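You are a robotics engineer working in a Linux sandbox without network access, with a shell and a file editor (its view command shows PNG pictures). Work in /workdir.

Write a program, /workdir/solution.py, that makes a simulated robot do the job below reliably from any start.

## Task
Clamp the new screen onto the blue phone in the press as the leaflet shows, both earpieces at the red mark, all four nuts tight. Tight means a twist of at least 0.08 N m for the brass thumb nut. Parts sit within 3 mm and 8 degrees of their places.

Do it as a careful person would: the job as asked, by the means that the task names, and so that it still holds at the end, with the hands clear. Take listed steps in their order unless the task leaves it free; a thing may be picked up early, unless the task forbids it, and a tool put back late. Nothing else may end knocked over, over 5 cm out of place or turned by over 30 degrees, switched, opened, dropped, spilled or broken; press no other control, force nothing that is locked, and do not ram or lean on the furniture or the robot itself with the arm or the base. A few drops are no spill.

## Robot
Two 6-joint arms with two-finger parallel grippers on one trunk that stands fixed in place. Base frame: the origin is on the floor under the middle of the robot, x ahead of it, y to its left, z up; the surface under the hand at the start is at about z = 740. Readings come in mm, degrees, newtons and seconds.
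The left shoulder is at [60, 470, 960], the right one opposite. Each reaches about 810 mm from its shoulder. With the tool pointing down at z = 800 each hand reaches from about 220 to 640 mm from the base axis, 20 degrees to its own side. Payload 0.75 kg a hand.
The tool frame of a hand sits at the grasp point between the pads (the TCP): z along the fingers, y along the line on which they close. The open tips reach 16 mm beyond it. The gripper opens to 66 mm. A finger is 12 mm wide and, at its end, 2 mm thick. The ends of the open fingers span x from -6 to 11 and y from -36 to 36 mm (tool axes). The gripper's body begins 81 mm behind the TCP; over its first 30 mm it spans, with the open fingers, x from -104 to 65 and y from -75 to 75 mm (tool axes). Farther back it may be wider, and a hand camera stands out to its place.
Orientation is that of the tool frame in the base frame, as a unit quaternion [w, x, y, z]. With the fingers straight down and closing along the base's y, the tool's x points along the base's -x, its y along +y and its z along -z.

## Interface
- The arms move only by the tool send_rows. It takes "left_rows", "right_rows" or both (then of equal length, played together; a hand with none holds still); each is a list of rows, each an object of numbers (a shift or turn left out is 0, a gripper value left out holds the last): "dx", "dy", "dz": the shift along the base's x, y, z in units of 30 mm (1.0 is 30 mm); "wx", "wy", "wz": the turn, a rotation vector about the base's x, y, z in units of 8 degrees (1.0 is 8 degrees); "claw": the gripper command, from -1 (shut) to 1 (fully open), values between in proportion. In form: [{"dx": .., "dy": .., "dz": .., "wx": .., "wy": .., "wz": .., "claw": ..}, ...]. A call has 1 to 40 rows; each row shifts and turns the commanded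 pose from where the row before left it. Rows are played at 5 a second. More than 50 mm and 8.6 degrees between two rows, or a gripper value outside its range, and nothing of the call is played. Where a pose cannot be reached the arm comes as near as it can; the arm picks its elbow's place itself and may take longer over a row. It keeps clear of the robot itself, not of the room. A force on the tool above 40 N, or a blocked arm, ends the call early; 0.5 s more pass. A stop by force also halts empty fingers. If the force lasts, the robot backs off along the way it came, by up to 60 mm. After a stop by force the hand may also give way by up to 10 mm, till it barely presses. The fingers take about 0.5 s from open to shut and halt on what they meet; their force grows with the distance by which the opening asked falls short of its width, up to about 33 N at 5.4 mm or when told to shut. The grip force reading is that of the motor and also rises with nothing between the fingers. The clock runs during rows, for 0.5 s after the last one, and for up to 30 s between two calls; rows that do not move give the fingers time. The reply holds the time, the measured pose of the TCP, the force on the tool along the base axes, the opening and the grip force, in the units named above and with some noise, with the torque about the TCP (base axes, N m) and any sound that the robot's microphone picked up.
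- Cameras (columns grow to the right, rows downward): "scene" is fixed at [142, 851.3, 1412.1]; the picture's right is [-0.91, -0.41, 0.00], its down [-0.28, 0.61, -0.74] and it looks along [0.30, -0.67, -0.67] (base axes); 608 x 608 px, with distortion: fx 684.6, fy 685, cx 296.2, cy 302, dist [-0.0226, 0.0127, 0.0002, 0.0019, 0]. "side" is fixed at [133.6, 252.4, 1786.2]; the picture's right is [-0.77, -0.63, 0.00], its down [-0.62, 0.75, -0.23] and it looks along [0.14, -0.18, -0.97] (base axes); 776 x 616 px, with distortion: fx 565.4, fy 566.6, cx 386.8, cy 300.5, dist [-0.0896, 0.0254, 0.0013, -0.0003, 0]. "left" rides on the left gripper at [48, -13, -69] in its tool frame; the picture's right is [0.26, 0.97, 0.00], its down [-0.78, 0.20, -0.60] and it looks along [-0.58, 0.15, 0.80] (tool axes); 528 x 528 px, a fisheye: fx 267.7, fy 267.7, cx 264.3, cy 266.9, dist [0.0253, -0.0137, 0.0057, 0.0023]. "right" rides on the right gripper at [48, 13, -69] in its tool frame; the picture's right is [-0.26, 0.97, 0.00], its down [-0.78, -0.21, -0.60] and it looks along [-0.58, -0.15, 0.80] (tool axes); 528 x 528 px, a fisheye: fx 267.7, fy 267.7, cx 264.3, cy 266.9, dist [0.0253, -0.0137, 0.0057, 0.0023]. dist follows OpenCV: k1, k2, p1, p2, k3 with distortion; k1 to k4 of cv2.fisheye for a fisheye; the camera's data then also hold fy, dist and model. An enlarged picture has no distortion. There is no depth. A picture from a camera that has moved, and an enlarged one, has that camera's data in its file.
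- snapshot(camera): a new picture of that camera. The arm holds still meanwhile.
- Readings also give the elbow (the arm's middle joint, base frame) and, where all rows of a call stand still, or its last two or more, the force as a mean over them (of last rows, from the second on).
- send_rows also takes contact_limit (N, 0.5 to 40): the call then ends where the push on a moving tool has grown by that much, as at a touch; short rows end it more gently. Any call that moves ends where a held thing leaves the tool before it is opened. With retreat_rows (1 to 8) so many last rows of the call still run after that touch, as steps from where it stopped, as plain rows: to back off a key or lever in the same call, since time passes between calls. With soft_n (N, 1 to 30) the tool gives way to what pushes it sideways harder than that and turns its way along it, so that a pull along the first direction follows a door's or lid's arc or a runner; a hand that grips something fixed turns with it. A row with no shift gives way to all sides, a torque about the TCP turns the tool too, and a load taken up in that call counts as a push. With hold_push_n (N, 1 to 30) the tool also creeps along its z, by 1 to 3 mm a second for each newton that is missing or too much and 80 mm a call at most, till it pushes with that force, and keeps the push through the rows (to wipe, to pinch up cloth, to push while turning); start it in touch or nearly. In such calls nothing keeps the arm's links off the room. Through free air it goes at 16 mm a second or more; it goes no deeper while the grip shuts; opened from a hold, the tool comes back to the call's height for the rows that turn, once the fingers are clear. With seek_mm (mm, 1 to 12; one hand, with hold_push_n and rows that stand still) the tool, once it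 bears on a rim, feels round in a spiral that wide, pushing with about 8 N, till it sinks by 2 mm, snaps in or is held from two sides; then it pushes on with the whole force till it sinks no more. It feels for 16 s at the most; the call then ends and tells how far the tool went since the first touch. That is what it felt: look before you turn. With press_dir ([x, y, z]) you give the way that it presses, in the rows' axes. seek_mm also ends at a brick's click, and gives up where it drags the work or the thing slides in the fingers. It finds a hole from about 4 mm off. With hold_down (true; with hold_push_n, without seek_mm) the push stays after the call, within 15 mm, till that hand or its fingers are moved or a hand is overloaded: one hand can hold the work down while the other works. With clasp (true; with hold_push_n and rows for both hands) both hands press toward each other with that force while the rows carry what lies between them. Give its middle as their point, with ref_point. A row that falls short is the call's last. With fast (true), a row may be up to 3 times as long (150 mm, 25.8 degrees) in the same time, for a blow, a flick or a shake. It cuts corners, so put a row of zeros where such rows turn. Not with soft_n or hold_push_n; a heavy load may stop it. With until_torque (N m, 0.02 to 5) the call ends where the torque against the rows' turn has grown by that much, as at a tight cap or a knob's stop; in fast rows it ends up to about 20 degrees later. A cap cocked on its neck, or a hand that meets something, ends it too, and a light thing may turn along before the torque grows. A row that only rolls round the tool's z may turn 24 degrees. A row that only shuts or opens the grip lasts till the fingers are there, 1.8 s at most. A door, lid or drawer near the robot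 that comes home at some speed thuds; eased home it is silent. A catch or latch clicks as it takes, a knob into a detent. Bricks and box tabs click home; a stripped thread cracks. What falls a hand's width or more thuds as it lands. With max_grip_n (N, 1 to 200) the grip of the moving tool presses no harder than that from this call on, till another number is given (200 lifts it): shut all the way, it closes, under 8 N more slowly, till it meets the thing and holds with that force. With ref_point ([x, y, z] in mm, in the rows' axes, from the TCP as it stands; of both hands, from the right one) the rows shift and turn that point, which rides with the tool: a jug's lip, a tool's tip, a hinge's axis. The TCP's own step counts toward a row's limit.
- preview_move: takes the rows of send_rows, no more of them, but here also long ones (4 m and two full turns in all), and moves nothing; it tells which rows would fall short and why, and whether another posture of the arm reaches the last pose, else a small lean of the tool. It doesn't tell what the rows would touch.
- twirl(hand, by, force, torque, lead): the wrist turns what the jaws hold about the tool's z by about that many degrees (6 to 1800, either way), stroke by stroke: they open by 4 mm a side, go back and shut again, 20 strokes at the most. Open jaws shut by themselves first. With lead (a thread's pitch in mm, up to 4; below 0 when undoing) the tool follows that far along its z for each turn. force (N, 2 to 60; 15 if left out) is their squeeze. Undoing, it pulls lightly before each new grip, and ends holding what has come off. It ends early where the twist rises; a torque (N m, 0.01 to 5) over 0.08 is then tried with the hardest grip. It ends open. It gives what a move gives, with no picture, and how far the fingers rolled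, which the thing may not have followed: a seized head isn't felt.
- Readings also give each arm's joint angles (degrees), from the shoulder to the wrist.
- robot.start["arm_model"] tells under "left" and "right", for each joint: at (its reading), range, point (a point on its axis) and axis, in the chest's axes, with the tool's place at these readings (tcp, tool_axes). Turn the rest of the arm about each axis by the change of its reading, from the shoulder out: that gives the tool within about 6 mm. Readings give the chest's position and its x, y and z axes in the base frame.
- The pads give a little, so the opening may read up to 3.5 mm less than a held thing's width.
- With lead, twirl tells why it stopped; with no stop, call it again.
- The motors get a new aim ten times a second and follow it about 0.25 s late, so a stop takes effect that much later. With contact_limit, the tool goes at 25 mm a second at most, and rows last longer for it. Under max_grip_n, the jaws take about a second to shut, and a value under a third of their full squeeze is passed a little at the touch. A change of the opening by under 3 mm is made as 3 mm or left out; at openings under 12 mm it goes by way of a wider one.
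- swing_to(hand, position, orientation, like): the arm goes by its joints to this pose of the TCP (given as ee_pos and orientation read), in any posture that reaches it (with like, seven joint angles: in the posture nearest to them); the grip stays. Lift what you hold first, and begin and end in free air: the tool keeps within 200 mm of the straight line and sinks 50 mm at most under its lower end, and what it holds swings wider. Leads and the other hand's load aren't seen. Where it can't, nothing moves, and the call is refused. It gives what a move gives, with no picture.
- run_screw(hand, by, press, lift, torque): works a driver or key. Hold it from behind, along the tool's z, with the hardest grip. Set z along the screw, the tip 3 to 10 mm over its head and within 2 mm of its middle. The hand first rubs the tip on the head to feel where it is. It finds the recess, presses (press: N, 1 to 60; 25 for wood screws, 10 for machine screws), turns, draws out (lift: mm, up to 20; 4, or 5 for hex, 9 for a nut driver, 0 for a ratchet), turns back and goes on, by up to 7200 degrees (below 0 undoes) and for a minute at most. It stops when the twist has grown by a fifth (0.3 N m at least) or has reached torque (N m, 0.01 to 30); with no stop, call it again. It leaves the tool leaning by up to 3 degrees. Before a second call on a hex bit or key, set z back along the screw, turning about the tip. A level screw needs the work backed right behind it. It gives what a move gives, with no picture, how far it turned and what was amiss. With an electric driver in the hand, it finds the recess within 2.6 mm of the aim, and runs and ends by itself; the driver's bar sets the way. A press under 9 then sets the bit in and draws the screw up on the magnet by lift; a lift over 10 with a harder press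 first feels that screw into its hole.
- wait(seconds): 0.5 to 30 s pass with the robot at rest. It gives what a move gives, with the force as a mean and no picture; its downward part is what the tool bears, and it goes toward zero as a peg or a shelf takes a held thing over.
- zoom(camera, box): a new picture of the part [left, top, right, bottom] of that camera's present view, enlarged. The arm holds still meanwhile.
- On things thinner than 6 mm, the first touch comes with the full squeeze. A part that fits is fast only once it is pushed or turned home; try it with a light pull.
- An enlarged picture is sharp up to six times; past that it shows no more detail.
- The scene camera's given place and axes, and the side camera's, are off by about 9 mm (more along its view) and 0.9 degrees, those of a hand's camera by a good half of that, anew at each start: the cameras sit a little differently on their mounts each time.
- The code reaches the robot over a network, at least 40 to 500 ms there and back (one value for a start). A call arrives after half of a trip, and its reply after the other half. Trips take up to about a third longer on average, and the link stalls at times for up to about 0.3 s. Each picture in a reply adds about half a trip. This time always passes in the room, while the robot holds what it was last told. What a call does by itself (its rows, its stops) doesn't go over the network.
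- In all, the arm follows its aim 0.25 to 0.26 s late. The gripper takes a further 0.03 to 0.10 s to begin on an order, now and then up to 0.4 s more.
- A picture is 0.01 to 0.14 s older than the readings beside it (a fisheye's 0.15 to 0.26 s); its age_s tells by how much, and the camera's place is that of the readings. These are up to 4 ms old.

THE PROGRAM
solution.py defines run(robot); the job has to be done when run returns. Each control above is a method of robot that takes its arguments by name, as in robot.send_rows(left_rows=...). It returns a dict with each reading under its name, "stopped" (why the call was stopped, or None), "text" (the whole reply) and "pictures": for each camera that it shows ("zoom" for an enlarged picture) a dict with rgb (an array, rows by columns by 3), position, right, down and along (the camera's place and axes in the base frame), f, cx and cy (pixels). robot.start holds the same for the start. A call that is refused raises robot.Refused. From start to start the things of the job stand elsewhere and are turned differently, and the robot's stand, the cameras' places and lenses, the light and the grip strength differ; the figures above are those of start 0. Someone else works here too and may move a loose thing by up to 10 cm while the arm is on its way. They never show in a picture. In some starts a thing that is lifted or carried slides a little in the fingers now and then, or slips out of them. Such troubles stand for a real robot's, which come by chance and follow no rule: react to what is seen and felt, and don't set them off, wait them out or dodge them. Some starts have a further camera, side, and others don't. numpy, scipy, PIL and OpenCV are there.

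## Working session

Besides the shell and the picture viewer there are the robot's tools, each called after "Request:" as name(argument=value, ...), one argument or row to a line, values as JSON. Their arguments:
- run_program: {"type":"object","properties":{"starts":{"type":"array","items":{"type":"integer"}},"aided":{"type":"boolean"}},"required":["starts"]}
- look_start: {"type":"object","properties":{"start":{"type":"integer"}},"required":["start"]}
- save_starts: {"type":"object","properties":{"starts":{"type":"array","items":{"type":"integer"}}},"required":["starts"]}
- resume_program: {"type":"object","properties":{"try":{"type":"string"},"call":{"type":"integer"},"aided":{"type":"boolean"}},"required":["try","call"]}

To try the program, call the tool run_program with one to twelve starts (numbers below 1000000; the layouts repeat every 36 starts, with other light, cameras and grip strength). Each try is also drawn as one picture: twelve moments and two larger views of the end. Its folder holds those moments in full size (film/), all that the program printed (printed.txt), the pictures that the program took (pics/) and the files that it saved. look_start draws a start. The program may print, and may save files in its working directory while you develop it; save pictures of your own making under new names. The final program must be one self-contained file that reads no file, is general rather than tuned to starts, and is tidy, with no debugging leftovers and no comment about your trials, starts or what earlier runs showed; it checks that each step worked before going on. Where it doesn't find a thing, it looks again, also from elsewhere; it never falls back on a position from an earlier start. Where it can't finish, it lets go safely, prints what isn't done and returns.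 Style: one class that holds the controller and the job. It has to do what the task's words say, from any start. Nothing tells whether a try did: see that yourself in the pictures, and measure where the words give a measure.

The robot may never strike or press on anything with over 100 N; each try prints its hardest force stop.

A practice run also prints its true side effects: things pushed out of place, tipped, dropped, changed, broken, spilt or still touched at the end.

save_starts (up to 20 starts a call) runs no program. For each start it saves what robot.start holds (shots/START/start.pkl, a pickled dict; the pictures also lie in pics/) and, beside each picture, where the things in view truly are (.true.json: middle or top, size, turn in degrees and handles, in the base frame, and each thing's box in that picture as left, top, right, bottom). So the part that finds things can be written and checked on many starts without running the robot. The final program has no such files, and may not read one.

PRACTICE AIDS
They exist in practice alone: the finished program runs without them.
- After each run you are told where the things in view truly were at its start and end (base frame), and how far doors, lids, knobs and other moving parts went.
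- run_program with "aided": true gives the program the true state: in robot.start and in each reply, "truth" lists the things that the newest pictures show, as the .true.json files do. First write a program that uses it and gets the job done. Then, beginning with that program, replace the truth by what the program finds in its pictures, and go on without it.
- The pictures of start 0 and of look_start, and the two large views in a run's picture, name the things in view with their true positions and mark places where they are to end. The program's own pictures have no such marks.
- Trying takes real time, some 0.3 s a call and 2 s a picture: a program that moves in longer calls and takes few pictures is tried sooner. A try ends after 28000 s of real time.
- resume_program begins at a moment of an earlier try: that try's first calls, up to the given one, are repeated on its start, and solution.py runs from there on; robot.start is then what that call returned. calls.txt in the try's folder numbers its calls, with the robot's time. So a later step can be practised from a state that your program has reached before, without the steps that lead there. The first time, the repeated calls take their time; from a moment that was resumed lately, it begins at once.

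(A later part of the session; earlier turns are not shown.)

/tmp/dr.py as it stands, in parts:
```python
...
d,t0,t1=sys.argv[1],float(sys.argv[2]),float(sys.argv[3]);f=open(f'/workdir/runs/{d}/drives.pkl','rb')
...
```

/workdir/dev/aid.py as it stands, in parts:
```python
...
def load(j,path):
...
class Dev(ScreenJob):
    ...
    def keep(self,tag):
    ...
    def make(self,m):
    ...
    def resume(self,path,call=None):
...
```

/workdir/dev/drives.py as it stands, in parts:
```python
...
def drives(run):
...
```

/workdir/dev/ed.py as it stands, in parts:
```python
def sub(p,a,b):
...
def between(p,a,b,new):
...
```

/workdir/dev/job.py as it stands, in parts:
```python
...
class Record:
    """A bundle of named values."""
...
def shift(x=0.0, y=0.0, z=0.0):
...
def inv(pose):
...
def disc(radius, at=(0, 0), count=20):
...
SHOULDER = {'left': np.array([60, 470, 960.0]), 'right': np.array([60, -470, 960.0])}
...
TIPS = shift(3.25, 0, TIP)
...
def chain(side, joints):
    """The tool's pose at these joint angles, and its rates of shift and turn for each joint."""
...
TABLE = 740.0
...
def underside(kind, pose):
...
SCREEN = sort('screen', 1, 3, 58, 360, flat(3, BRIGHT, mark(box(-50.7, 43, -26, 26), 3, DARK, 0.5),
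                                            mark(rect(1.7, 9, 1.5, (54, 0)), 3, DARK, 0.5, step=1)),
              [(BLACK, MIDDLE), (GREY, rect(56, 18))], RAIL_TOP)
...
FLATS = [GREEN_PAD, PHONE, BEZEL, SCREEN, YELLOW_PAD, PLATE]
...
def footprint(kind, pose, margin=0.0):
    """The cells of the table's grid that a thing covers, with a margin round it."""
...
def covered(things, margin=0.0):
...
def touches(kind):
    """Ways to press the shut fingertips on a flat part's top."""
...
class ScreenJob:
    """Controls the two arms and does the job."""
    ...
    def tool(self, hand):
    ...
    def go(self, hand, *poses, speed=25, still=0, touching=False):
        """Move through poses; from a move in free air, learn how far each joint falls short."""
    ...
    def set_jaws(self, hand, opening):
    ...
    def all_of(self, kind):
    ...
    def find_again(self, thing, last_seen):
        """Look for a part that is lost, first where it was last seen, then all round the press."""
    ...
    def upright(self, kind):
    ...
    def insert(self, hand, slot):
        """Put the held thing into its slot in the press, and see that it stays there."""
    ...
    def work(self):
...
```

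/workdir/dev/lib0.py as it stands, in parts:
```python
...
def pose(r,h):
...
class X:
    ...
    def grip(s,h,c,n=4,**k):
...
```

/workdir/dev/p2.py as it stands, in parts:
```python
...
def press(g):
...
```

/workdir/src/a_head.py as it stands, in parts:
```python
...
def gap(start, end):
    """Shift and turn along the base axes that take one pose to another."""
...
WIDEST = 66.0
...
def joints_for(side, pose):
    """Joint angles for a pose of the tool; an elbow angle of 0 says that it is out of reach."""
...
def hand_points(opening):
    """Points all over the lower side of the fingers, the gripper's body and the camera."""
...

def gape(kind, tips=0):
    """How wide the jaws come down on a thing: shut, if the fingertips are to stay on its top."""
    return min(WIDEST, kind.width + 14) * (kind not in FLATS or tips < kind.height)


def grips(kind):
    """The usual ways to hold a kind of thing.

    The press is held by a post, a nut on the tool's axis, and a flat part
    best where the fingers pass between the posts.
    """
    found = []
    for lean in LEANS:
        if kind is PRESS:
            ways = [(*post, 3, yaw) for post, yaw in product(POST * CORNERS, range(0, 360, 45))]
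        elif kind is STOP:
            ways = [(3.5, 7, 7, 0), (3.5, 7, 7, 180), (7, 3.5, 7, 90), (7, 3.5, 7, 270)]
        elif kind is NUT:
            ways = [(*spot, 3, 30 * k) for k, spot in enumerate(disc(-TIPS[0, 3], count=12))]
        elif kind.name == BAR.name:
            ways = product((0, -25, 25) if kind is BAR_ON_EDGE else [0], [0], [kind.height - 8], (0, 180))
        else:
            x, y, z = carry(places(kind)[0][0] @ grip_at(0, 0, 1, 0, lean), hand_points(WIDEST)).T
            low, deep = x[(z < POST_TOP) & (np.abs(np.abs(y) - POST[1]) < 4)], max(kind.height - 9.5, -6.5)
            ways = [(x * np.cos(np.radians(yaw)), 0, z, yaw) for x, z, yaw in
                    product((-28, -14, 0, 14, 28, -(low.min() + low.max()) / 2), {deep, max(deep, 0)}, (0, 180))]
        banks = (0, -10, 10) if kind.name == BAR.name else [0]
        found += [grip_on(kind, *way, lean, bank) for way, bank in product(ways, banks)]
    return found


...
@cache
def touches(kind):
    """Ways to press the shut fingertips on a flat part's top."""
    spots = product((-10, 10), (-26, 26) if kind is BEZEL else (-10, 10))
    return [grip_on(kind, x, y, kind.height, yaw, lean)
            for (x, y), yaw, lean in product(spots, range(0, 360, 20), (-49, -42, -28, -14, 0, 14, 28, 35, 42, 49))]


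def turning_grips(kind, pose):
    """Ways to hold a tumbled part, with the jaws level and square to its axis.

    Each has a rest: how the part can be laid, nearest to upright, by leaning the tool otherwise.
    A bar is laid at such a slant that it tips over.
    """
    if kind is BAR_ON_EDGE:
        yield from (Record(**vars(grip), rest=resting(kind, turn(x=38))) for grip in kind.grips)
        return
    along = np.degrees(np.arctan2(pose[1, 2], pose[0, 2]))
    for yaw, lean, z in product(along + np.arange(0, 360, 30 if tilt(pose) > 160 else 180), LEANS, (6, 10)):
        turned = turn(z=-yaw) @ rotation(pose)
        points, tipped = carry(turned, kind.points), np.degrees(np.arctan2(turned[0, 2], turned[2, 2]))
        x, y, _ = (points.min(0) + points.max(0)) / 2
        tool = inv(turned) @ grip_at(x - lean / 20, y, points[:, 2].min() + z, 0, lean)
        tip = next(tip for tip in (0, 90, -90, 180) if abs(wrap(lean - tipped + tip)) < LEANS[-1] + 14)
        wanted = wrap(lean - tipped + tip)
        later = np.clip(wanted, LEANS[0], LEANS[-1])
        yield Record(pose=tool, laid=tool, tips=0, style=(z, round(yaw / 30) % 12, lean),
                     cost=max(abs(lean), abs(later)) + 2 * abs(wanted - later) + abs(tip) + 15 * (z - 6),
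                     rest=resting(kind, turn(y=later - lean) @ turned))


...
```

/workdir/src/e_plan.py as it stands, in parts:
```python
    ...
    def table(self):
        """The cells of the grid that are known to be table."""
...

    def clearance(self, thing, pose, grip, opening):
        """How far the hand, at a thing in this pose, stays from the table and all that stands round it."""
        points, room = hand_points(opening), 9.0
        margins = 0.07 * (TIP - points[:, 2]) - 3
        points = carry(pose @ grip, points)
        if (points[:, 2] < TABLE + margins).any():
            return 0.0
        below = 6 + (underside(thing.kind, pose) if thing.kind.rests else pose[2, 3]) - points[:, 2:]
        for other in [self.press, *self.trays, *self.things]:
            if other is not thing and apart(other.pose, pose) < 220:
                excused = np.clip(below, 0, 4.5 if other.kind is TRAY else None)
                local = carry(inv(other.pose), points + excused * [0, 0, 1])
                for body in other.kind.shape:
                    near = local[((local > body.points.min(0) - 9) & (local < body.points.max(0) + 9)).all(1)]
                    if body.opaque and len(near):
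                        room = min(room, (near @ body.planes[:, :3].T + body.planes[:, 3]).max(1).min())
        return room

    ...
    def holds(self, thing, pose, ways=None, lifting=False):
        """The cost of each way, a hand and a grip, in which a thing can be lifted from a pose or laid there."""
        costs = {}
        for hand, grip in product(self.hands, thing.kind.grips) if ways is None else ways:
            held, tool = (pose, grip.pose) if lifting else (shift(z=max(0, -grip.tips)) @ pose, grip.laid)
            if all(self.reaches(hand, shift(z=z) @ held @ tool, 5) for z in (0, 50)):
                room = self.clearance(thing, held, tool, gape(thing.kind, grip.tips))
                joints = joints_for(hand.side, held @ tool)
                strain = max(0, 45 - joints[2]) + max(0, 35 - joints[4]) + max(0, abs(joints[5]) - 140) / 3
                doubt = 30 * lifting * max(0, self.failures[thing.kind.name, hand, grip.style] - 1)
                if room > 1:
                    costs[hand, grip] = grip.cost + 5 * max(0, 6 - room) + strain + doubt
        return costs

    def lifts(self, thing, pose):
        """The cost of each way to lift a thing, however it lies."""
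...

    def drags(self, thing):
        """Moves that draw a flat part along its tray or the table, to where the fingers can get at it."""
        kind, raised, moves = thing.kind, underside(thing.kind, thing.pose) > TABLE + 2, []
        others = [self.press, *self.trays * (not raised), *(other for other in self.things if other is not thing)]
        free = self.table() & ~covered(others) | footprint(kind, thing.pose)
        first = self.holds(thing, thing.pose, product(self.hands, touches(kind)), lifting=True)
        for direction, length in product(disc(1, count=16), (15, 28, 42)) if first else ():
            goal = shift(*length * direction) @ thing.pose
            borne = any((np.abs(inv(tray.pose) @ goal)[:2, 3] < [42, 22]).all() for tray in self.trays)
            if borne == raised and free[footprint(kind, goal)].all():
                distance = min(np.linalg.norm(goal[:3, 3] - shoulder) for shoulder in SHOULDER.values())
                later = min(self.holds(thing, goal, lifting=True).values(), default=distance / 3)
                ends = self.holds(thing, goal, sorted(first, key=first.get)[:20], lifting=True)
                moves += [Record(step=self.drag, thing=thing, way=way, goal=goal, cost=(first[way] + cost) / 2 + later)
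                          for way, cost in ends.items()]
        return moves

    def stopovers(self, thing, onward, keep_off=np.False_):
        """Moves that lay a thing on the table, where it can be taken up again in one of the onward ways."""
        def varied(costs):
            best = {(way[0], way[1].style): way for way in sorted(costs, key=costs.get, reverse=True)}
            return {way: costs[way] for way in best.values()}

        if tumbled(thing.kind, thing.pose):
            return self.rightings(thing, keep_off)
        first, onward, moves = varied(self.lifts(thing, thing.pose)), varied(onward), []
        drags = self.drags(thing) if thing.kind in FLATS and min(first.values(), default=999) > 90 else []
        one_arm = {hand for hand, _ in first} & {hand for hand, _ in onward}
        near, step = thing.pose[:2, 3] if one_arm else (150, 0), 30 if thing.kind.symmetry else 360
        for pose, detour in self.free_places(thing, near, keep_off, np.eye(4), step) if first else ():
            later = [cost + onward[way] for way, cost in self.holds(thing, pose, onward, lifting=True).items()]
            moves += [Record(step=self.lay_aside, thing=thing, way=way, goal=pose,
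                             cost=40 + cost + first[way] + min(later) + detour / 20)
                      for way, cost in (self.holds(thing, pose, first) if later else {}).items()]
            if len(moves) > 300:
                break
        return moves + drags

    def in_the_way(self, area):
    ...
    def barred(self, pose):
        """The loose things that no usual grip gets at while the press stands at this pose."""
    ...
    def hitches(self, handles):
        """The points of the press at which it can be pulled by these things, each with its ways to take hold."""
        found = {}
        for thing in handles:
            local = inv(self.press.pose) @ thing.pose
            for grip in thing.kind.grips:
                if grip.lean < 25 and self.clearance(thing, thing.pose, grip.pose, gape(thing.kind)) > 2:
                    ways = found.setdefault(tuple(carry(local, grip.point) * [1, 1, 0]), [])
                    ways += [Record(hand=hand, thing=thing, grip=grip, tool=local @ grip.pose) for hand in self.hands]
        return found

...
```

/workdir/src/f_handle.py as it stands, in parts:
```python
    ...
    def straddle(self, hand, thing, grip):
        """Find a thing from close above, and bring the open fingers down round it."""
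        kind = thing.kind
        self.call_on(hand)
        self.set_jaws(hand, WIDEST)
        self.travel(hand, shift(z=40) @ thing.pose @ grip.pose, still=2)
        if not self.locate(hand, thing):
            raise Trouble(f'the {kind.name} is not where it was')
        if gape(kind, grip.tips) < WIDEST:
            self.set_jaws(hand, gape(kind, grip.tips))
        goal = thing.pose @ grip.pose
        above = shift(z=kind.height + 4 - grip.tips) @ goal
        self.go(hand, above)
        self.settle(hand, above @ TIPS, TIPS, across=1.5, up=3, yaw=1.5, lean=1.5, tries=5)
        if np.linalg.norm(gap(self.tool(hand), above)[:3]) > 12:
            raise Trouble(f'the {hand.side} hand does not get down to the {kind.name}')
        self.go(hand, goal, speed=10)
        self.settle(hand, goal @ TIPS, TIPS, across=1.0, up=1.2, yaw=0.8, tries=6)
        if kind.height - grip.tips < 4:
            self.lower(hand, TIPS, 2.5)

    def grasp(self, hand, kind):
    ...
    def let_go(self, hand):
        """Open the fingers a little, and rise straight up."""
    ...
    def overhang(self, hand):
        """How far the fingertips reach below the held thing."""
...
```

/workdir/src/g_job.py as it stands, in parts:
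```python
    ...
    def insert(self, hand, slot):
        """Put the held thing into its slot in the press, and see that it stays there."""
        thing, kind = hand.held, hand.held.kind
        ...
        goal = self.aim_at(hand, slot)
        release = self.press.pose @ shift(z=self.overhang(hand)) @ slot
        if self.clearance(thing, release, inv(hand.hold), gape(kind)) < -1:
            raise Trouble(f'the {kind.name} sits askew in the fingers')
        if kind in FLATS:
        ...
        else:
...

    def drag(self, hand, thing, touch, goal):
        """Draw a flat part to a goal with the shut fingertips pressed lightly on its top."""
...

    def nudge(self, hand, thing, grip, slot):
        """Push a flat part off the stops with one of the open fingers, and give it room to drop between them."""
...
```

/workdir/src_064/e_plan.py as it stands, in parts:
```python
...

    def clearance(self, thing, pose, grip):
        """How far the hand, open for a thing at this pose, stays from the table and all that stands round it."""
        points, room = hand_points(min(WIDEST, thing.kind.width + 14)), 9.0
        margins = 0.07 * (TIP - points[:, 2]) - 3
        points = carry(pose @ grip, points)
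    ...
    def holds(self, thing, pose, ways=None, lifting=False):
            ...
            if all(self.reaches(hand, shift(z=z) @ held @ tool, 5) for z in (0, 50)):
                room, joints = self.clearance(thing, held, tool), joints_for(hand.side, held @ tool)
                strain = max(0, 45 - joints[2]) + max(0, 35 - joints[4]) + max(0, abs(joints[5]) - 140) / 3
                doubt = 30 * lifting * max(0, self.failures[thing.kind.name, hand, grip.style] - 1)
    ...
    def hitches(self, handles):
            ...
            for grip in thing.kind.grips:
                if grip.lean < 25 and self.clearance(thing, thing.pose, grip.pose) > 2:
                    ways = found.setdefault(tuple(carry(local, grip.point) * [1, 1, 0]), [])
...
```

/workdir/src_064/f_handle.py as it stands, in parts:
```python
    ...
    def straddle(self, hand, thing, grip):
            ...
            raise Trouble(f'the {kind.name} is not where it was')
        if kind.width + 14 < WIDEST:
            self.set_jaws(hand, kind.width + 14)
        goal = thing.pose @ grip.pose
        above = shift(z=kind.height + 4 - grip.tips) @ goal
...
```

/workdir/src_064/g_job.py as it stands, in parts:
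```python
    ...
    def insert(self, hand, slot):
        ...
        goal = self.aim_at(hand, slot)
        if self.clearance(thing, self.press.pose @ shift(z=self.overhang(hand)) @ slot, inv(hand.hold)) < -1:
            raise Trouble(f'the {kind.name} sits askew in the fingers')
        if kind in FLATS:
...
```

```bash
cd /workdir; PYTHONPATH=dev python3 - <<'E'
from ed import *
between('e_plan.py','    def drags(self, thing):','    def stopovers(self','''    def hardship(self, thing, pose):
        """The cost of the best usual way to lift a thing from a pose; without one, it grows with the distance."""
        distance = min(np.linalg.norm(pose[:3, 3] - shoulder) for shoulder in SHOULDER.values())
        return min(self.holds(thing, pose, lifting=True).values(), default=distance / 2)

    def drags(self, thing):
        """Moves that draw a flat part which is hard to lift along its tray or the table, to where that is easier."""
        kind, raised, moves = thing.kind, underside(thing.kind, thing.pose) > TABLE + 2, []
        others = [self.press, *self.trays * (not raised), *(other for other in self.things if other is not thing)]
        free, now = self.table() & ~covered(others) | footprint(kind, thing.pose), self.hardship(thing, thing.pose)
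        first = self.holds(thing, thing.pose, product(self.hands, touches(kind)), lifting=True) if now > 90 else {}
        for direction, length in product(disc(1, count=16), (15, 28, 42)) if first else ():
            goal = shift(*length * direction) @ thing.pose
            borne = any((np.abs(inv(tray.pose) @ goal)[:2, 3] < [42, 22]).all() for tray in self.trays)
            later = self.hardship(thing, goal) if borne == raised and free[footprint(kind, goal)].all() else now
            ends = self.holds(thing, goal, sorted(first, key=first.get)[:20], lifting=True) if later < now - 5 else {}
            moves += [Record(step=self.drag, thing=thing, way=way, goal=goal, cost=(first[way] + cost) / 2 + later)
                      for way, cost in ends.items()]
        return moves

''')
sub('e_plan.py','''        first, onward, moves = varied(self.lifts(thing, thing.pose)), varied(onward), []
        drags = self.drags(thing) if thing.kind in FLATS and min(first.values(), default=999) > 90 else []
''','''        first, onward, moves = varied(self.lifts(thing, thing.pose)), varied(onward), []
''')
sub('e_plan.py','''        return moves + drags
''','''        return moves + (self.drags(thing) if thing.kind in FLATS else [])
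''')
E
sed -n '/def hardship/,/def in_the_way/p' src/e_plan.py; dev/mk.sh
cat > solution.py <<'E'
import sys; sys.path.insert(0,'/workdir/dev')
from aid import *
def run(robot):
    j=Dev(robot)
    steps=j.steps()
    j.steps=lambda:steps[:1]
    real=j.tug;
    def tug(*a):
        if not j.barred(j.press.pose) and j.all_of(SCREEN)[0].pose[2,3]<745: j.keep('');raise SystemExit
        real(*a)
    j.tug=tug
    try: j.work()
    except SystemExit: pass
    except Exception:
        import traceback;traceback.print_exc(file=sys.stdout)
    print('END t',j.now['time_s'],'calls',j.calls)
    print('\n'*3000)
E
```

```text
    def hardship(self, thing, pose):
        """The cost of the best usual way to lift a thing from a pose; without one, it grows with the distance."""
        distance = min(np.linalg.norm(pose[:3, 3] - shoulder) for shoulder in SHOULDER.values())
        return min(self.holds(thing, pose, lifting=True).values(), default=distance / 2)

    def drags(self, thing):
        """Moves that draw a flat part which is hard to lift along its tray or the table, to where that is easier."""
        kind, raised, moves = thing.kind, underside(thing.kind, thing.pose) > TABLE + 2, []
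        others = [self.press, *self.trays * (not raised), *(other for other in self.things if other is not thing)]
        free, now = self.table() & ~covered(others) | footprint(kind, thing.pose), self.hardship(thing, thing.pose)
        first = self.holds(thing, thing.pose, product(self.hands, touches(kind)), lifting=True) if now > 90 else {}
        for direction, length in product(disc(1, count=16), (15, 28, 42)) if first else ():
            goal = shift(*length * direction) @ thing.pose
            borne = any((np.abs(inv(tray.pose) @ goal)[:2, 3] < [42, 22]).all() for tray in self.trays)
            later = self.hardship(thing, goal) if borne == raised and free[footprint(kind, goal)].all() else now
            ends = self.holds(thing, goal, sorted(first, key=first.get)[:20], lifting=True) if later < now - 5 else {}
            moves += [Record(step=self.drag, thing=thing, way=way, goal=goal, cost=(first[way] + cost) / 2 + later)
                      for way, cost in ends.items()]
        return moves

    def stopovers(self, thing, onward, keep_off=np.False_):
        """Moves that lay a thing on the table, where it can be taken up again in one of the onward ways."""
        def varied(costs):
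            best = {(way[0], way[1].style): way for way in sorted(costs, key=costs.get, reverse=True)}
            return {way: costs[way] for way in best.values()}

        if tumbled(thing.kind, thing.pose):
            return self.rightings(thing, keep_off)
        first, onward, moves = varied(self.lifts(thing, thing.pose)), varied(onward), []
        one_arm = {hand for hand, _ in first} & {hand for hand, _ in onward}
        near, step = thing.pose[:2, 3] if one_arm else (150, 0), 30 if thing.kind.symmetry else 360
        for pose, detour in self.free_places(thing, near, keep_off, np.eye(4), step) if first else ():
            later = [cost + onward[way] for way, cost in self.holds(thing, pose, onward, lifting=True).items()]
            moves += [Record(step=self.lay_aside, thing=thing, way=way, goal=pose,
                             cost=40 + cost + first[way] + min(later) + detour / 20)
                      for way, cost in (self.holds(thing, pose, first) if later else {}).items()]
            if len(moves) > 300:
                break
        return moves + (self.drags(thing) if thing.kind in FLATS else [])

    def in_the_way(self, area):
```

Request:
run_program(
  starts=[33,28],
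)

```text
start 33: the program ran to its end; ended at 1206 s after 565 calls; force stops 0; side effects: none; picture: runs/066_start33/film.png
truly, at the start (base frame, mm): screen press middle [514.0, 150.0, 772.0], turned -90.0 degrees; orange corner stop middle [660.0, 232.0, 752.0], turned 8.0 degrees; orange corner stop middle [382.0, 423.0, 752.0], turned 42.0 degrees; orange corner stop middle [348.0, 319.0, 752.0], turned -130.0 degrees; orange corner stop middle [348.0, 488.0, 752.0], turned 123.0 degrees; green rubber pad middle [546.0, 490.0, 754.0], turned -85.0 degrees; open blue phone middle [553.0, 404.0, 757.0], turned -85.0 degrees; white screen bezel middle [561.0, 319.0, 754.0], turned -85.0 degrees; new phone screen middle [609.0, 1.0, 754.0], turned -87.0 degrees; yellow rubber pad middle [613.0, -85.0, 756.0], turned -87.0 degrees; pressure plate middle [617.0, -171.0, 758.0], turned -87.0 degrees; red clamp bar middle [366.0, 33.0, 745.0], turned 92.0 degrees; red clamp bar middle [366.0, -196.0, 745.0], turned -120.0 degrees; brass thumb nut middle [496.0, -10.0, 747.0], turned 75.0 degrees; brass thumb nut middle [422.0, 1.0, 747.0], turned 35.0 degrees; brass thumb nut middle [407.0, -89.0, 747.0], turned 142.0 degrees
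truly, at the end (base frame, mm): screen press middle [399.0, -1.0, 772.0], turned -87.0 degrees; orange corner stop middle [660.0, 232.0, 752.0], turned 8.0 degrees; orange corner stop middle [382.0, 423.0, 752.0], turned 42.0 degrees; orange corner stop middle [348.0, 319.0, 752.0], turned -130.0 degrees; orange corner stop middle [348.0, 488.0, 752.0], turned 123.0 degrees; green rubber pad middle [546.0, 490.0, 754.0], turned -85.0 degrees; open blue phone middle [553.0, 404.0, 757.0], turned -85.0 degrees; white screen bezel middle [561.0, 319.0, 754.0], turned -85.0 degrees; new phone screen middle [577.0, -2.0, 752.0], turned -85.0 degrees; yellow rubber pad middle [613.0, -85.0, 756.0], turned -87.0 degrees; pressure plate middle [617.0, -171.0, 758.0], turned -87.0 degrees; red clamp bar middle [492.0, -181.0, 745.0], turned 89.0 degrees; red clamp bar middle [366.0, -196.0, 745.0], turned -120.0 degrees; brass thumb nut middle [447.0, -197.0, 747.0], turned 74.0 degrees; brass thumb nut middle [416.0, -226.0, 747.0], turned 39.0 degrees; brass thumb nut middle [357.0, -124.0, 747.0], turned 142.0 degrees

start 28: the program ran to its end; ended at 548 s after 251 calls; force stops 0; side effects: none; picture: runs/066_start28/film.png
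truly, at the start (base frame, mm): screen press middle [549.0, 140.0, 772.0], turned -90.0 degrees; orange corner stop middle [312.0, 110.0, 752.0], turned -58.0 degrees; orange corner stop middle [430.0, 295.0, 752.0], turned -112.0 degrees; orange corner stop middle [358.0, 308.0, 752.0], turned 169.0 degrees; orange corner stop middle [422.0, 372.0, 752.0], turned -59.0 degrees; green rubber pad middle [563.0, 481.0, 754.0], turned -82.0 degrees; open blue phone middle [575.0, 396.0, 757.0], turned -82.0 degrees; white screen bezel middle [588.0, 311.0, 754.0], turned -82.0 degrees; new phone screen middle [628.0, -16.0, 754.0], turned -104.0 degrees; yellow rubber pad middle [607.0, -99.0, 756.0], turned -104.0 degrees; pressure plate middle [587.0, -183.0, 758.0], turned -104.0 degrees; red clamp bar middle [381.0, 159.0, 745.0], turned -76.0 degrees; red clamp bar middle [360.0, -126.0, 745.0], turned 178.0 degrees; brass thumb nut middle [454.0, -17.0, 747.0], turned 178.0 degrees; brass thumb nut middle [399.0, 42.0, 747.0], turned -172.0 degrees; brass thumb nut middle [412.0, -74.0, 747.0], turned 30.0 degrees
truly, at the end (base frame, mm): screen press middle [549.0, 140.0, 772.0], turned -90.0 degrees; orange corner stop middle [361.0, 260.0, 752.0], turned -90.0 degrees; orange corner stop middle [430.0, 295.0, 752.0], turned -112.0 degrees; orange corner stop middle [358.0, 308.0, 752.0], turned 169.0 degrees; orange corner stop middle [422.0, 372.0, 752.0], turned -59.0 degrees; green rubber pad middle [563.0, 481.0, 754.0], turned -82.0 degrees; open blue phone middle [575.0, 396.0, 757.0], turned -82.0 degrees; white screen bezel middle [588.0, 311.0, 754.0], turned -82.0 degrees; new phone screen middle [429.0, 478.0, 741.0], turned 179.0 degrees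; yellow rubber pad middle [607.0, -99.0, 756.0], turned -104.0 degrees; pressure plate middle [587.0, -183.0, 758.0], turned -104.0 degrees; red clamp bar middle [367.0, 373.0, 745.0], turned -60.0 degrees; red clamp bar middle [360.0, -126.0, 745.0], turned 178.0 degrees; brass thumb nut middle [455.0, -181.0, 747.0], turned 176.0 degrees; brass thumb nut middle [365.0, -168.0, 747.0], turned -173.0 degrees; brass thumb nut middle [410.0, -167.0, 747.0], turned 28.0 degrees
```

```bash
cd /workdir; for s in 33 28; do grep -v "^ *$" runs/066_start$s/printed.txt | grep -v "SAVED\|sight\|forces\|^     " | cut -c1-170; echo; done
```

```text
== t162 clamp bar R tilt0 (2, 180, 0, 0, 0)  cost 61 from [367.  36. 740.  93.] to [ 495. -180.   90.]
  [1] t178 locate clamp  0.95/125 [-2.   0.4 -1.9 -0.   0.1  0.3]
   shut 19.3 33.5
  [2] t191 check_hold clamp  0.98/119 [ 0.4 -2.3  0.6 -0.2  0.3 -0.1]
== t207 thumb nut R tilt0 (3, 60, -14, 0, 0)  cost 82 from [498.  -7. 740.   1.] to [ 450. -195.    0.]
  [3] t222 locate thumb  0.99/87 [-0.8 -2.   1.1  0.   0.  -0.4]
   shut 22.5 33.1
  [4] t235 check_hold thumb  1.00/54 [ 0.5  0.6 -0.4 -0.1  0.1  0.1]
== t250 thumb nut R tilt0 (3, 270, 0, 0, 0)  cost 42 from [409. -88. 740.   1.] to [ 360. -120.    0.]
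  [5] t266 locate thumb  0.99/90 [ 0.3  0.7  0.5  0.  -0.  -1.2]
   shut 22.3 33.3
  [6] t278 check_hold thumb  0.85/54 [-0.1  0.4 -0.   0.  -0.1  1. ]
== t291 thumb nut R tilt0 (3, 90, -7, 0, 0)  cost 60 from [424.   5. 740.   0.] to [ 420. -225.    0.]
  [7] t308 locate thumb  0.99/89 [-0.8 -2.7  0.5 -0.  -0.  -5.2]
   shut 22.3 33.3
  [8] t321 check_hold thumb  1.00/54 [-0.  -0.4  0.1 -0.1  0.1  0.7]
== t336 screen R tilt0 (3, 60, -42, 0, 0) DRAG cost 129 from [610.   3. 752.   3.] to [568.   3.   3.]
  [9] t350 locate screen 1.00/279 [-0.5  0.1 -1.4 -0.1 -0.1  0. ]
   found screen [604.2   1.7 750.9] tilt 0  0.98 t379
== t379 screen R tilt0 (3, 200, 35, 0, 0) DRAG cost 148 from [604.   2. 751.   3.] to [578.  -9.   3.]
  [10] t403 locate screen 0.98/354 [-0.  -0.   0.3 -0.1  0.2 -0. ]
   found screen [600.8   0.1 750.7] tilt 0  0.98 t429
== t429 screen R tilt0 (3, 240, 35, 0, 0) DRAG cost 142 from [601.   0. 751.   3.] to [575. -11.   3.]
  [11] t446 locate screen 1.00/326 [-0.9 -0.7  0.5 -0.5 -0.1 -0.1]
   found screen [597.4  -1.5 747.3] tilt 4  0.95 t470
== t470 screen L tilt4 (3, 320, -42, 0, 0) DRAG cost 152 from [597.  -1. 747.   2.] to [571. -12.   2.]
  [12] t490 locate screen 1.00/276 [-1.7 -0.4  1.2 -0.3  0.4  0. ]
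   found screen [594.3  -4.6 747.7] tilt 5  0.95 t521
== t521 screen R tilt5 (3, 20, -42, 0, 0) DRAG cost 153 from [594.  -5. 748.   2.] to [568.   6.   2.]
  [13] t537 locate screen 0.99/295 [-1.3 -1.   0.6 -0.2  0.3 -0. ]
   found screen [590.8  -3.5 748. ] tilt 5  0.94 t580
== t580 screen R tilt5 (3, 200, 42, 0, 0) DRAG cost 149 from [591.  -4. 748.   2.] to [571.  16.   2.]
  [14] t600 locate screen 0.98/303 [-1.4 -1.5  0.5 -0.6  0.2  0. ]
   found screen [590.9  -1.7 747.7] tilt 5  0.94 t638
== t638 screen R tilt5 (3, 40, -42, 0, 0) DRAG cost 150 from [591.  -2. 748.   2.] to [571.  18.   2.]
  [15] t654 locate screen 1.00/261 [-1.3 -1.1  0.8 -0.5  0.  -0.1]
   found screen [585.2   2.5 748.1] tilt 5  0.93 t685
== t685 screen R tilt5 (3, 40, -42, 0, 0) DRAG cost 149 from [585.   2. 748.   4.] to [570.   2.   4.]
  [16] t706 locate screen 1.00/268 [-0.9  0.1  0.8  0.2  0.2  0. ]
   found screen [584.3   2.3 748. ] tilt 5  0.96 t737
== t737 screen L tilt5 (3, 160, 35, 0, 0) DRAG cost 154 from [584.   2. 748.   4.] to [569.   2.   4.]
  [17] t756 locate screen 1.00/359 [-1.2  0.2  1.2  0.3  0.2 -0. ]
   found screen [582.4   0.7 748.4] tilt 5  0.96 t789
== t789 screen L tilt5 (3, 160, 42, 0, 0) DRAG cost 151 from [582.   1. 748.   5.] to [569.   6.   5.]
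  [18] t807 locate screen 0.98/302 [-1.2  0.5  1.   0.7  0.2  0.1]
   found screen [578.5   0.8 750. ] tilt 6  0.94 t845
  [19] t863 locate press 0.77/206 [-0.3 -0.1 -0.1 -0.1 -0.  -0.2]
   shut 5.3 33.0
== t878 pull left [515.09 152.61   0.23] -> [483.   171.7    6.86]
   pulled [-39.5  16.3   1.5   0.7   0.9   6.8] 5.3 t892
  [20] t916 locate press 0.58/221 [0.1 0.1 0.  0.3 0.2 0.1]
   shut 5.3 33.0
== t924 pull left [481.05 171.24   6.8 ] -> [439.51 122.69   1.28]
   pulled [-43.5 -44.8   2.7  -0.2   0.7  -5.1] 5.3 t946
  [21] t969 locate press 0.57/221 [ 0.1 -0.3  0.2  0.4  0.3  0.1]
   shut 5.3 32.9
== t976 pull left [441.84 123.95   1.06] -> [398.71  76.    -2.67]
   pulled [-55.2 -53.6   3.5  -0.7   0.4  -4.5] 5.3 t1000
  [22] t1030 locate press 0.80/206 [-0.7 -1.6  0.5  0.2  0.2  0.3]
   shut 5.3 33.2
== t1044 pull right [390.06  68.18  -3.27] -> [417.11   9.37  -5.97]
the right arm was stopped: stopped in row 3 (right hand): the held thing left the tool; the commanded pose is now the measured one; looking again
  [23] t1089 locate press 0.81/341 [ 0.2 -0.   0.   0.3  0.4  0.1]
   shut 5.3 32.8
== t1096 pull right [405.53  38.23  -3.19] -> [399.79   2.07   4.24]
   pulled [ -0.1 -41.4   2.2  -0.8  -0.1   6.7] 5.3 t1110
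The screen is clamped onto the phone, and all four nuts are tight.
END t 1206.3 calls 565

== t180 corner stop L tilt0 (7, 180, 0, 0, 0)  cost 46 from [316. 109. 740. 122.] to [360. 255.  90.]
  [1] t201 locate corner 0.98/161 [-0.3  1.3 -0.8  0.2 -0.1 -0.1]
   shut 29.0 24.8
  [2] t209 check_hold corner 0.89/84 [ 0.5 -0.8 -0.1  0.2 -0.1  0. ]
== t224 clamp bar L tilt0 (2, 180, 0, 0, 0)  cost 62 from [374. 161. 740. 103.] to [360. 375. 120.]
  [3] t237 locate clamp  0.98/127 [-0.7  1.  -1.8  0.  -0.   0. ]
   shut 19.5 24.5
  [4] t246 check_hold clamp  1.00/116 [ 0.9  1.2  0.   0.1  0.5 -0.3]
== t261 thumb nut R tilt0 (3, 270, 0, 0, 0)  cost 41 from [468. -89. 740.  -0.] to [ 465. -135.    0.]
  [5] t280 locate thumb  0.98/89 [-0.1  0.2  1.5  0.  -0.1  0.1]
   shut 22.9 25.5
  [6] t296 check_hold thumb  0.88/60 [ 2.   0.5  0.1 -0.  -0.1 -1. ]
== t310 thumb nut R tilt0 (3, 270, 0, 0, 0)  cost 43 from [407. -71. 740.   0.] to [ 405. -165.    0.]
  [7] t322 locate thumb  1.00/89 [ 0.1  0.3  1.4  0.  -0.   2.6]
   shut 22.9 25.1
  [8] t334 check_hold thumb  0.81/54 [-0.4 -0.5 -1.2  0.1 -0.2 -0.4]
== t348 thumb nut R tilt0 (3, 90, -7, 0, 0)  cost 58 from [448. -15. 740.   0.] to [ 450. -180.    0.]
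  [9] t364 locate thumb  0.99/87 [-0.7 -0.5  1.1  0.   0.1  2.6]
   shut 22.5 25.0
  [10] t376 check_hold thumb  0.96/63 [-0.9 -0.4  0.3 -0.1  0.  -0.4]
== t390 thumb nut R tilt0 (3, 60, -7, 0, 0)  cost 65 from [394.  44. 740.   1.] to [ 360. -165.    0.]
  [11] t403 locate thumb  1.00/90 [-2.1 -0.2  1.4  0.   0.  -0.8]
   shut 22.5 25.1
  [12] t415 check_hold thumb  0.93/61 [-1.7  1.5 -1.3  0.1 -0.  -0.5]
== t430 screen R tilt0 (3, 220, 35, 0, 0) DRAG cost 122 from [622. -12. 752. -13.] to [583.   4. -13.]
  [13] t446 locate screen 1.00/294 [-0.4 -1.8 -0.6 -0.3 -0.  -0.1]
   found screen [614.3  -9.7 751.9] tilt 0  0.99 t485
== t485 screen L tilt0 (0, 180, 42, 0, 0)  cost 248 from [614. -10. 752. -14.] to [420. 480. -90.]
  [14] t508 locate screen 0.99/358 [ 0.1  0.4  0.1  0.3 -0.3  0.2]
   shut 57.3 12.6
  [15] t523 check_hold screen 1.00/340 [ 0.2 -1.6  0.3  0.4 -0.7  0.7]
END t 548.0 calls 251
```

```bash
cd /workdir; cat /tmp/dr.py; cat > /tmp/t5.py <<'E'
import sys;sys.path.insert(0,'/workdir/dev')
from aid import *
f=open(f'/workdir/runs/{sys.argv[1]}/drives.pkl','rb');t0,t1=map(float,sys.argv[2:4])
import glob
j=ScreenJob(Record(start={}));load(j,sorted(glob.glob(f'/workdir/runs/{sys.argv[1]}/c*.pkl'))[0]);off={h.side:h.offsets for h in j.hands}
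while True:
    try: d=pickle.load(f)
    except EOFError: break
    if t0<=d['t']<=t1:
        P=lambda q:(chain(d['side'],q+off[d['side']])[0]@TIPS)[:3,3].round(1)
        print(round(d['t']),d['who'][:2],P(d['before']),'goal',P(d['goal']),'after',P(d['after']))
E
python3 /tmp/t5.py 066_start33 345 420; python3 /tmp/t5.py 066_start28 445 465; python3 dev/pics.py 066_start33 345 430
```

```text
import sys;sys.path.insert(0,'/workdir/dev')
from aid import *
d,t0,t1=sys.argv[1],float(sys.argv[2]),float(sys.argv[3]);f=open(f'/workdir/runs/{d}/drives.pkl','rb')
try:
    while 1:
        x=pickle.load(f)
        if t0<=x['t']<=t1: print(f"{x['t']:.1f}",x['side'][0],x['who'][:3],(chain(x['side'],x['after'])[0]@TIPS)[:3,3].round(1),'goal',(chain(x['side'],x['goal'])[0]@TIPS)[:3,3].round(1),x['after'].round())
except EOFError: pass
350 ['go', 'go'] [ 424.  -227.6  798.7] goal [601.   -7.3 798.8] after [596.7  -9.1 789.2]
353 ['go', 'go'] [596.9  -8.6 789.2] goal [600.6  -7.3 761.5] after [599.7  -7.  759.7]
354 ['go', 'go'] [599.7  -7.  759.7] goal [600.6  -7.3 757.5] after [599.9  -6.5 758.6]
355 ['lower', 'f'] [599.9  -6.5 758.6] goal [599.9  -6.5 756.1] after [601.1  -5.8 758.5]
360 ['go', 'go'] [601.1  -5.8 758.5] goal [559.1  -5.8 748.5] after [571.4 -10.2 758.8]
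364 ['go', 'go'] [570.   -9.2 758.5] goal [570.   -9.2 808.5] after [571.3  -7.9 807. ]
369 ['go', 'go'] [569.9  -9.  808.4] goal [ 276.8 -400.   944. ] after [ 278.2 -396.3  947.6]
374 ['go', 'go'] [277.8 400.7 945.4] goal [497.9  15.9 910.4] after [496.4  18.  913.1]
379 ['go', 'go'] [497.1  17.  913.2] goal [560.3  76.3 903.8] after [561.2  79.5 895.4]
393 ['go', 'go'] [560.5  78.6 896.6] goal [276.8 400.  944. ] after [280.3 399.  944.4]
403 ['go', 'go'] [ 276.9 -398.1  946.8] goal [594.7  -8.7 796.8] after [594.6 -10.5 796.6]
406 ['go', 'go'] [594.1 -10.6 794.2] goal [594.6  -8.8 761.1] after [594.6 -10.1 760.3]
407 ['go', 'go'] [594.6 -10.1 760.3] goal [594.6  -8.8 757.1] after [594.9  -9.  757.7]
408 ['lower', 'f'] [594.9  -9.  757.7] goal [594.8  -9.  755.2] after [596.1  -7.1 758.4]
412 ['go', 'go'] [596.1  -7.1 758.4] goal [570.3 -17.8 748.4] after [575.3 -17.1 757.9]
416 ['go', 'go'] [576.3 -16.9 758.6] goal [576.3 -16.9 808.6] after [577.  -15.6 812. ]
446 ['go', 'go'] [ 358.6 -171.7  795.6] goal [610.2 -19.3 798.4] after [607.6 -19.6 793.7]
449 ['go', 'go'] [607.7 -19.8 791.9] goal [609.4 -20.9 761.7] after [608.9 -20.6 761. ]
450 ['go', 'go'] [608.9 -20.6 761. ] goal [609.4 -20.9 757.7] after [609.2 -20.2 758.1]
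452 ['lower', 'f'] [609.2 -20.2 758.1] goal [609.2 -20.2 755.6] after [609.2 -20.1 758.1]
457 ['go', 'go'] [609.2 -20.1 758.1] goal [570.4  -4.  748.1] after [583.8 -12.  758.4]
461 ['go', 'go'] [580.1  -8.3 758.5] goal [580.1  -8.3 808.5] after [578.3  -9.3 804. ]
```

View /tmp/a.png

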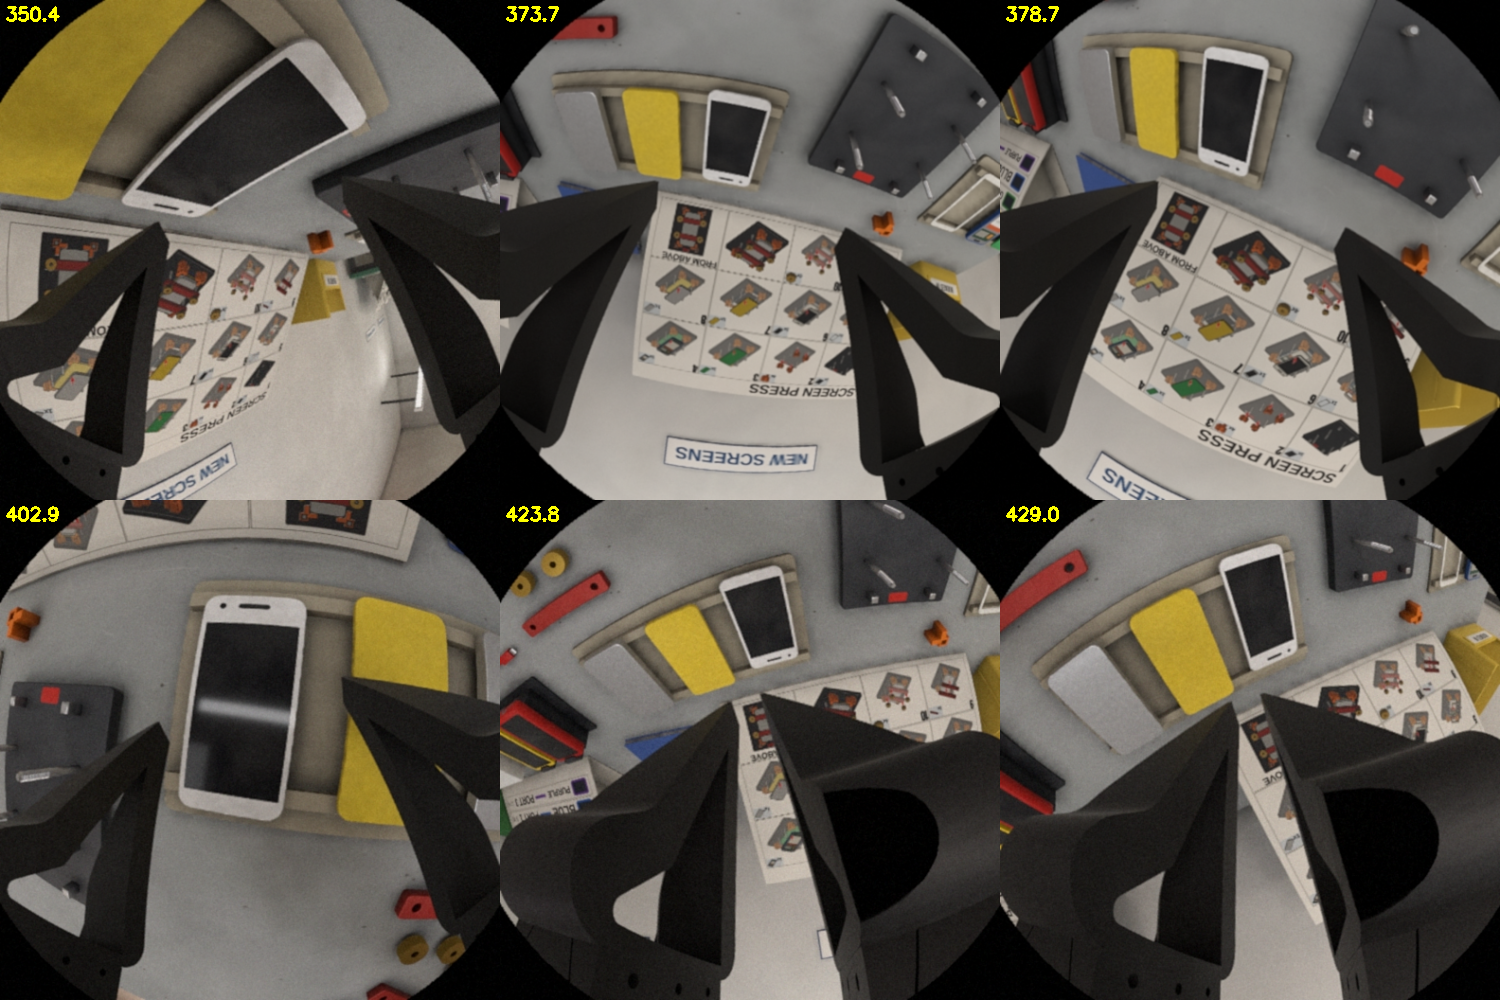

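```bash
cd /workdir; PYTHONPATH=dev python3 - <<'E'
from ed import *
between('a_head.py','@cache\ndef touches(kind):','def turning_grips','')
between('a_head.py','def gape(kind, tips=0):','def grips(kind):','')
sub('e_plan.py','def clearance(self, thing, pose, grip, opening):','def clearance(self, thing, pose, grip):')
sub('e_plan.py','''        """How far the hand, at a thing in this pose, stays from the table and all that stands round it."""
        points, room = hand_points(opening), 9.0
''','''        """How far the hand, open for a thing at this pose, stays from the table and all that stands round it."""
        points, room = hand_points(min(WIDEST, thing.kind.width + 14)), 9.0
''')
sub('e_plan.py','''                room = self.clearance(thing, held, tool, gape(thing.kind, grip.tips))
                joints = joints_for(hand.side, held @ tool)
''','''                room, joints = self.clearance(thing, held, tool), joints_for(hand.side, held @ tool)
''')
sub('e_plan.py','self.clearance(thing, thing.pose, grip.pose, gape(thing.kind)) > 2','self.clearance(thing, thing.pose, grip.pose) > 2')
sub('g_job.py','''        release = self.press.pose @ shift(z=self.overhang(hand)) @ slot
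        if self.clearance(thing, release, inv(hand.hold), gape(kind)) < -1:
''','''        if self.clearance(thing, self.press.pose @ shift(z=self.overhang(hand)) @ slot, inv(hand.hold)) < -1:
''')
sub('f_handle.py','''        if gape(kind, grip.tips) < WIDEST:
            self.set_jaws(hand, gape(kind, grip.tips))
''','''        if kind.width + 14 < WIDEST:
            self.set_jaws(hand, kind.width + 14)
''')
sub('e_plan.py','''        first = self.holds(thing, thing.pose, product(self.hands, touches(kind)), lifting=True) if now > 90 else {}
''','''        first = self.lifts(thing, thing.pose) if now > 90 else {}
''')
between('g_job.py','    def drag(self, hand, thing, touch, goal):','    def nudge(self','''    def drag(self, hand, thing, grip, goal):
        """Draw a flat part to a goal without lifting it, for which a slight hold will do."""
        step = shift(*gap(thing.pose, goal)[:2], 1.5)
        self.straddle(hand, thing, grip)
        self.grasp(hand, thing.kind)
        self.go(hand, step @ self.tool(hand), speed=3, touching=True)
        self.set_jaws(hand, WIDEST)
        self.let_go(hand)
        self.find_again(thing, goal)

''')
E
python3 dev/build.py; ls runs/066_start33/c*.pkl runs/066_start28/c*.pkl; grep -n -B1 "DRAG" runs/066_start33/printed.txt | head -2;  grep -n -B1 "DRAG" runs/066_start28/printed.txt | head -2; diff <(cat src_064/*.py) <(cat src/*.py) | head -120
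```

```text
runs/066_start28/c114.pkl
runs/066_start28/c141.pkl
runs/066_start28/c162.pkl
runs/066_start28/c183.pkl
runs/066_start28/c204.pkl
runs/066_start28/c225.pkl
runs/066_start28/c251.pkl
runs/066_start28/c75.pkl
runs/066_start28/c95.pkl
runs/066_start33/c119.pkl
runs/066_start33/c140.pkl
runs/066_start33/c162.pkl
runs/066_start33/c181.pkl
runs/066_start33/c200.pkl
runs/066_start33/c217.pkl
runs/066_start33/c239.pkl
runs/066_start33/c267.pkl
runs/066_start33/c288.pkl
runs/066_start33/c307.pkl
runs/066_start33/c330.pkl
runs/066_start33/c353.pkl
runs/066_start33/c376.pkl
runs/066_start33/c408.pkl
runs/066_start33/c440.pkl
runs/066_start33/c474.pkl
runs/066_start33/c509.pkl
runs/066_start33/c75.pkl
runs/066_start33/c97.pkl
21-SAVED c162 t 335.7 call 162
22:== t336 screen R tilt0 (3, 60, -42, 0, 0) DRAG cost 129 from [610.   3. 752.   3.] to [568.   3.   3.]
31-SAVED c204 t 429.7 call 204
32:== t430 screen R tilt0 (3, 220, 35, 0, 0) DRAG cost 122 from [622. -12. 752. -13.] to [583.   4. -13.]
1207c1207
<         points[:, 2] = np.maximum(points[:, 2], 6 + (underside(thing.kind, pose) if thing.kind.rests else pose[2, 3]))
---
>         below = 6 + (underside(thing.kind, pose) if thing.kind.rests else pose[2, 3]) - points[:, 2:]
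1210c1210,1211
<                 local = carry(inv(other.pose), points)
---
>                 excused = np.clip(below, 0, 4.5 if other.kind is TRAY else None)
>                 local = carry(inv(other.pose), points + excused * [0, 0, 1])
1265a1267,1286
>     def hardship(self, thing, pose):
>         """The cost of the best usual way to lift a thing from a pose; without one, it grows with the distance."""
>         distance = min(np.linalg.norm(pose[:3, 3] - shoulder) for shoulder in SHOULDER.values())
>         return min(self.holds(thing, pose, lifting=True).values(), default=distance / 2)
> 
>     def drags(self, thing):
>         """Moves that draw a flat part which is hard to lift along its tray or the table, to where that is easier."""
>         kind, raised, moves = thing.kind, underside(thing.kind, thing.pose) > TABLE + 2, []
>         others = [self.press, *self.trays * (not raised), *(other for other in self.things if other is not thing)]
>         free, now = self.table() & ~covered(others) | footprint(kind, thing.pose), self.hardship(thing, thing.pose)
>         first = self.lifts(thing, thing.pose) if now > 90 else {}
>         for direction, length in product(disc(1, count=16), (15, 28, 42)) if first else ():
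>             goal = shift(*length * direction) @ thing.pose
>             borne = any((np.abs(inv(tray.pose) @ goal)[:2, 3] < [42, 22]).all() for tray in self.trays)
>             later = self.hardship(thing, goal) if borne == raised and free[footprint(kind, goal)].all() else now
>             ends = self.holds(thing, goal, sorted(first, key=first.get)[:20], lifting=True) if later < now - 5 else {}
>             moves += [Record(step=self.drag, thing=thing, way=way, goal=goal, cost=(first[way] + cost) / 2 + later)
>                       for way, cost in ends.items()]
>         return moves
> 
1284c1305
<         return moves
---
>         return moves + (self.drags(thing) if thing.kind in FLATS else [])
1335a1357,1360
>         if kind in FLATS and apart(loose[0].pose, self.press.pose) < 40:
>             # The fingers must not take the part below along, let alone turn it round.
>             ways = [(hand, grip) for hand, grip in product(self.hands, kind.grips) if grip.tips >= 0]
>             slots = [max(slots, key=lambda slot: (self.press.pose @ slot)[:3, 0] @ loose[0].pose[:3, 0])]
1538c1563
<         sunk, loose = max(entry - 4, 1.9), 1 if hand.held.kind is NUT else 2
---
>         sunk, loose, hold = max(entry - 4, 1.9), 1 if hand.held.kind is NUT else 2, hand.hold
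1552a1578,1579
>             if tilt(inv(hold) @ hand.hold) > 10 * loose:
>                 break
1724a1752,1761
> 
>     def drag(self, hand, thing, grip, goal):
>         """Draw a flat part to a goal without lifting it, for which a slight hold will do."""
>         step = shift(*gap(thing.pose, goal)[:2], 1.5)
>         self.straddle(hand, thing, grip)
>         self.grasp(hand, thing.kind)
>         self.go(hand, step @ self.tool(hand), speed=3, touching=True)
>         self.set_jaws(hand, WIDEST)
>         self.let_go(hand)
>         self.find_again(thing, goal)
```

```bash
cd /workdir; PYTHONPATH=dev python3 - <<'E'
from ed import *
sub('g_job.py','''        self.set_jaws(hand, WIDEST)
        self.let_go(hand)
        self.find_again(thing, goal)
''','''        self.let_go(hand)
        self.find_again(thing, goal)
''')
E
python3 dev/build.py
cat > solution.py <<'E'
import sys; sys.path.insert(0,'/workdir/dev')
from aid import *
def run(robot):
    j=Dev(robot)
    n=os.getcwd().split('start')[-1].split('_')[0]
    j.resume('/workdir/runs/066_start'+{'33':'33/c162','28':'28/c204'}[n]+'.pkl')
    try:
        s=lambda:j.all_of(SCREEN)[0]
        for k in range(4):
            if s().pose[2,3]<745: break
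            j.make(min(j.stopovers(s(),j.upright(SCREEN)),key=lambda m:m.cost))
    except Exception:
        import traceback;traceback.print_exc(file=sys.stdout)
    print('END t',j.now['time_s'],'calls',j.calls)
    print('\n'*3000)
E
```

```text
(no output)
```

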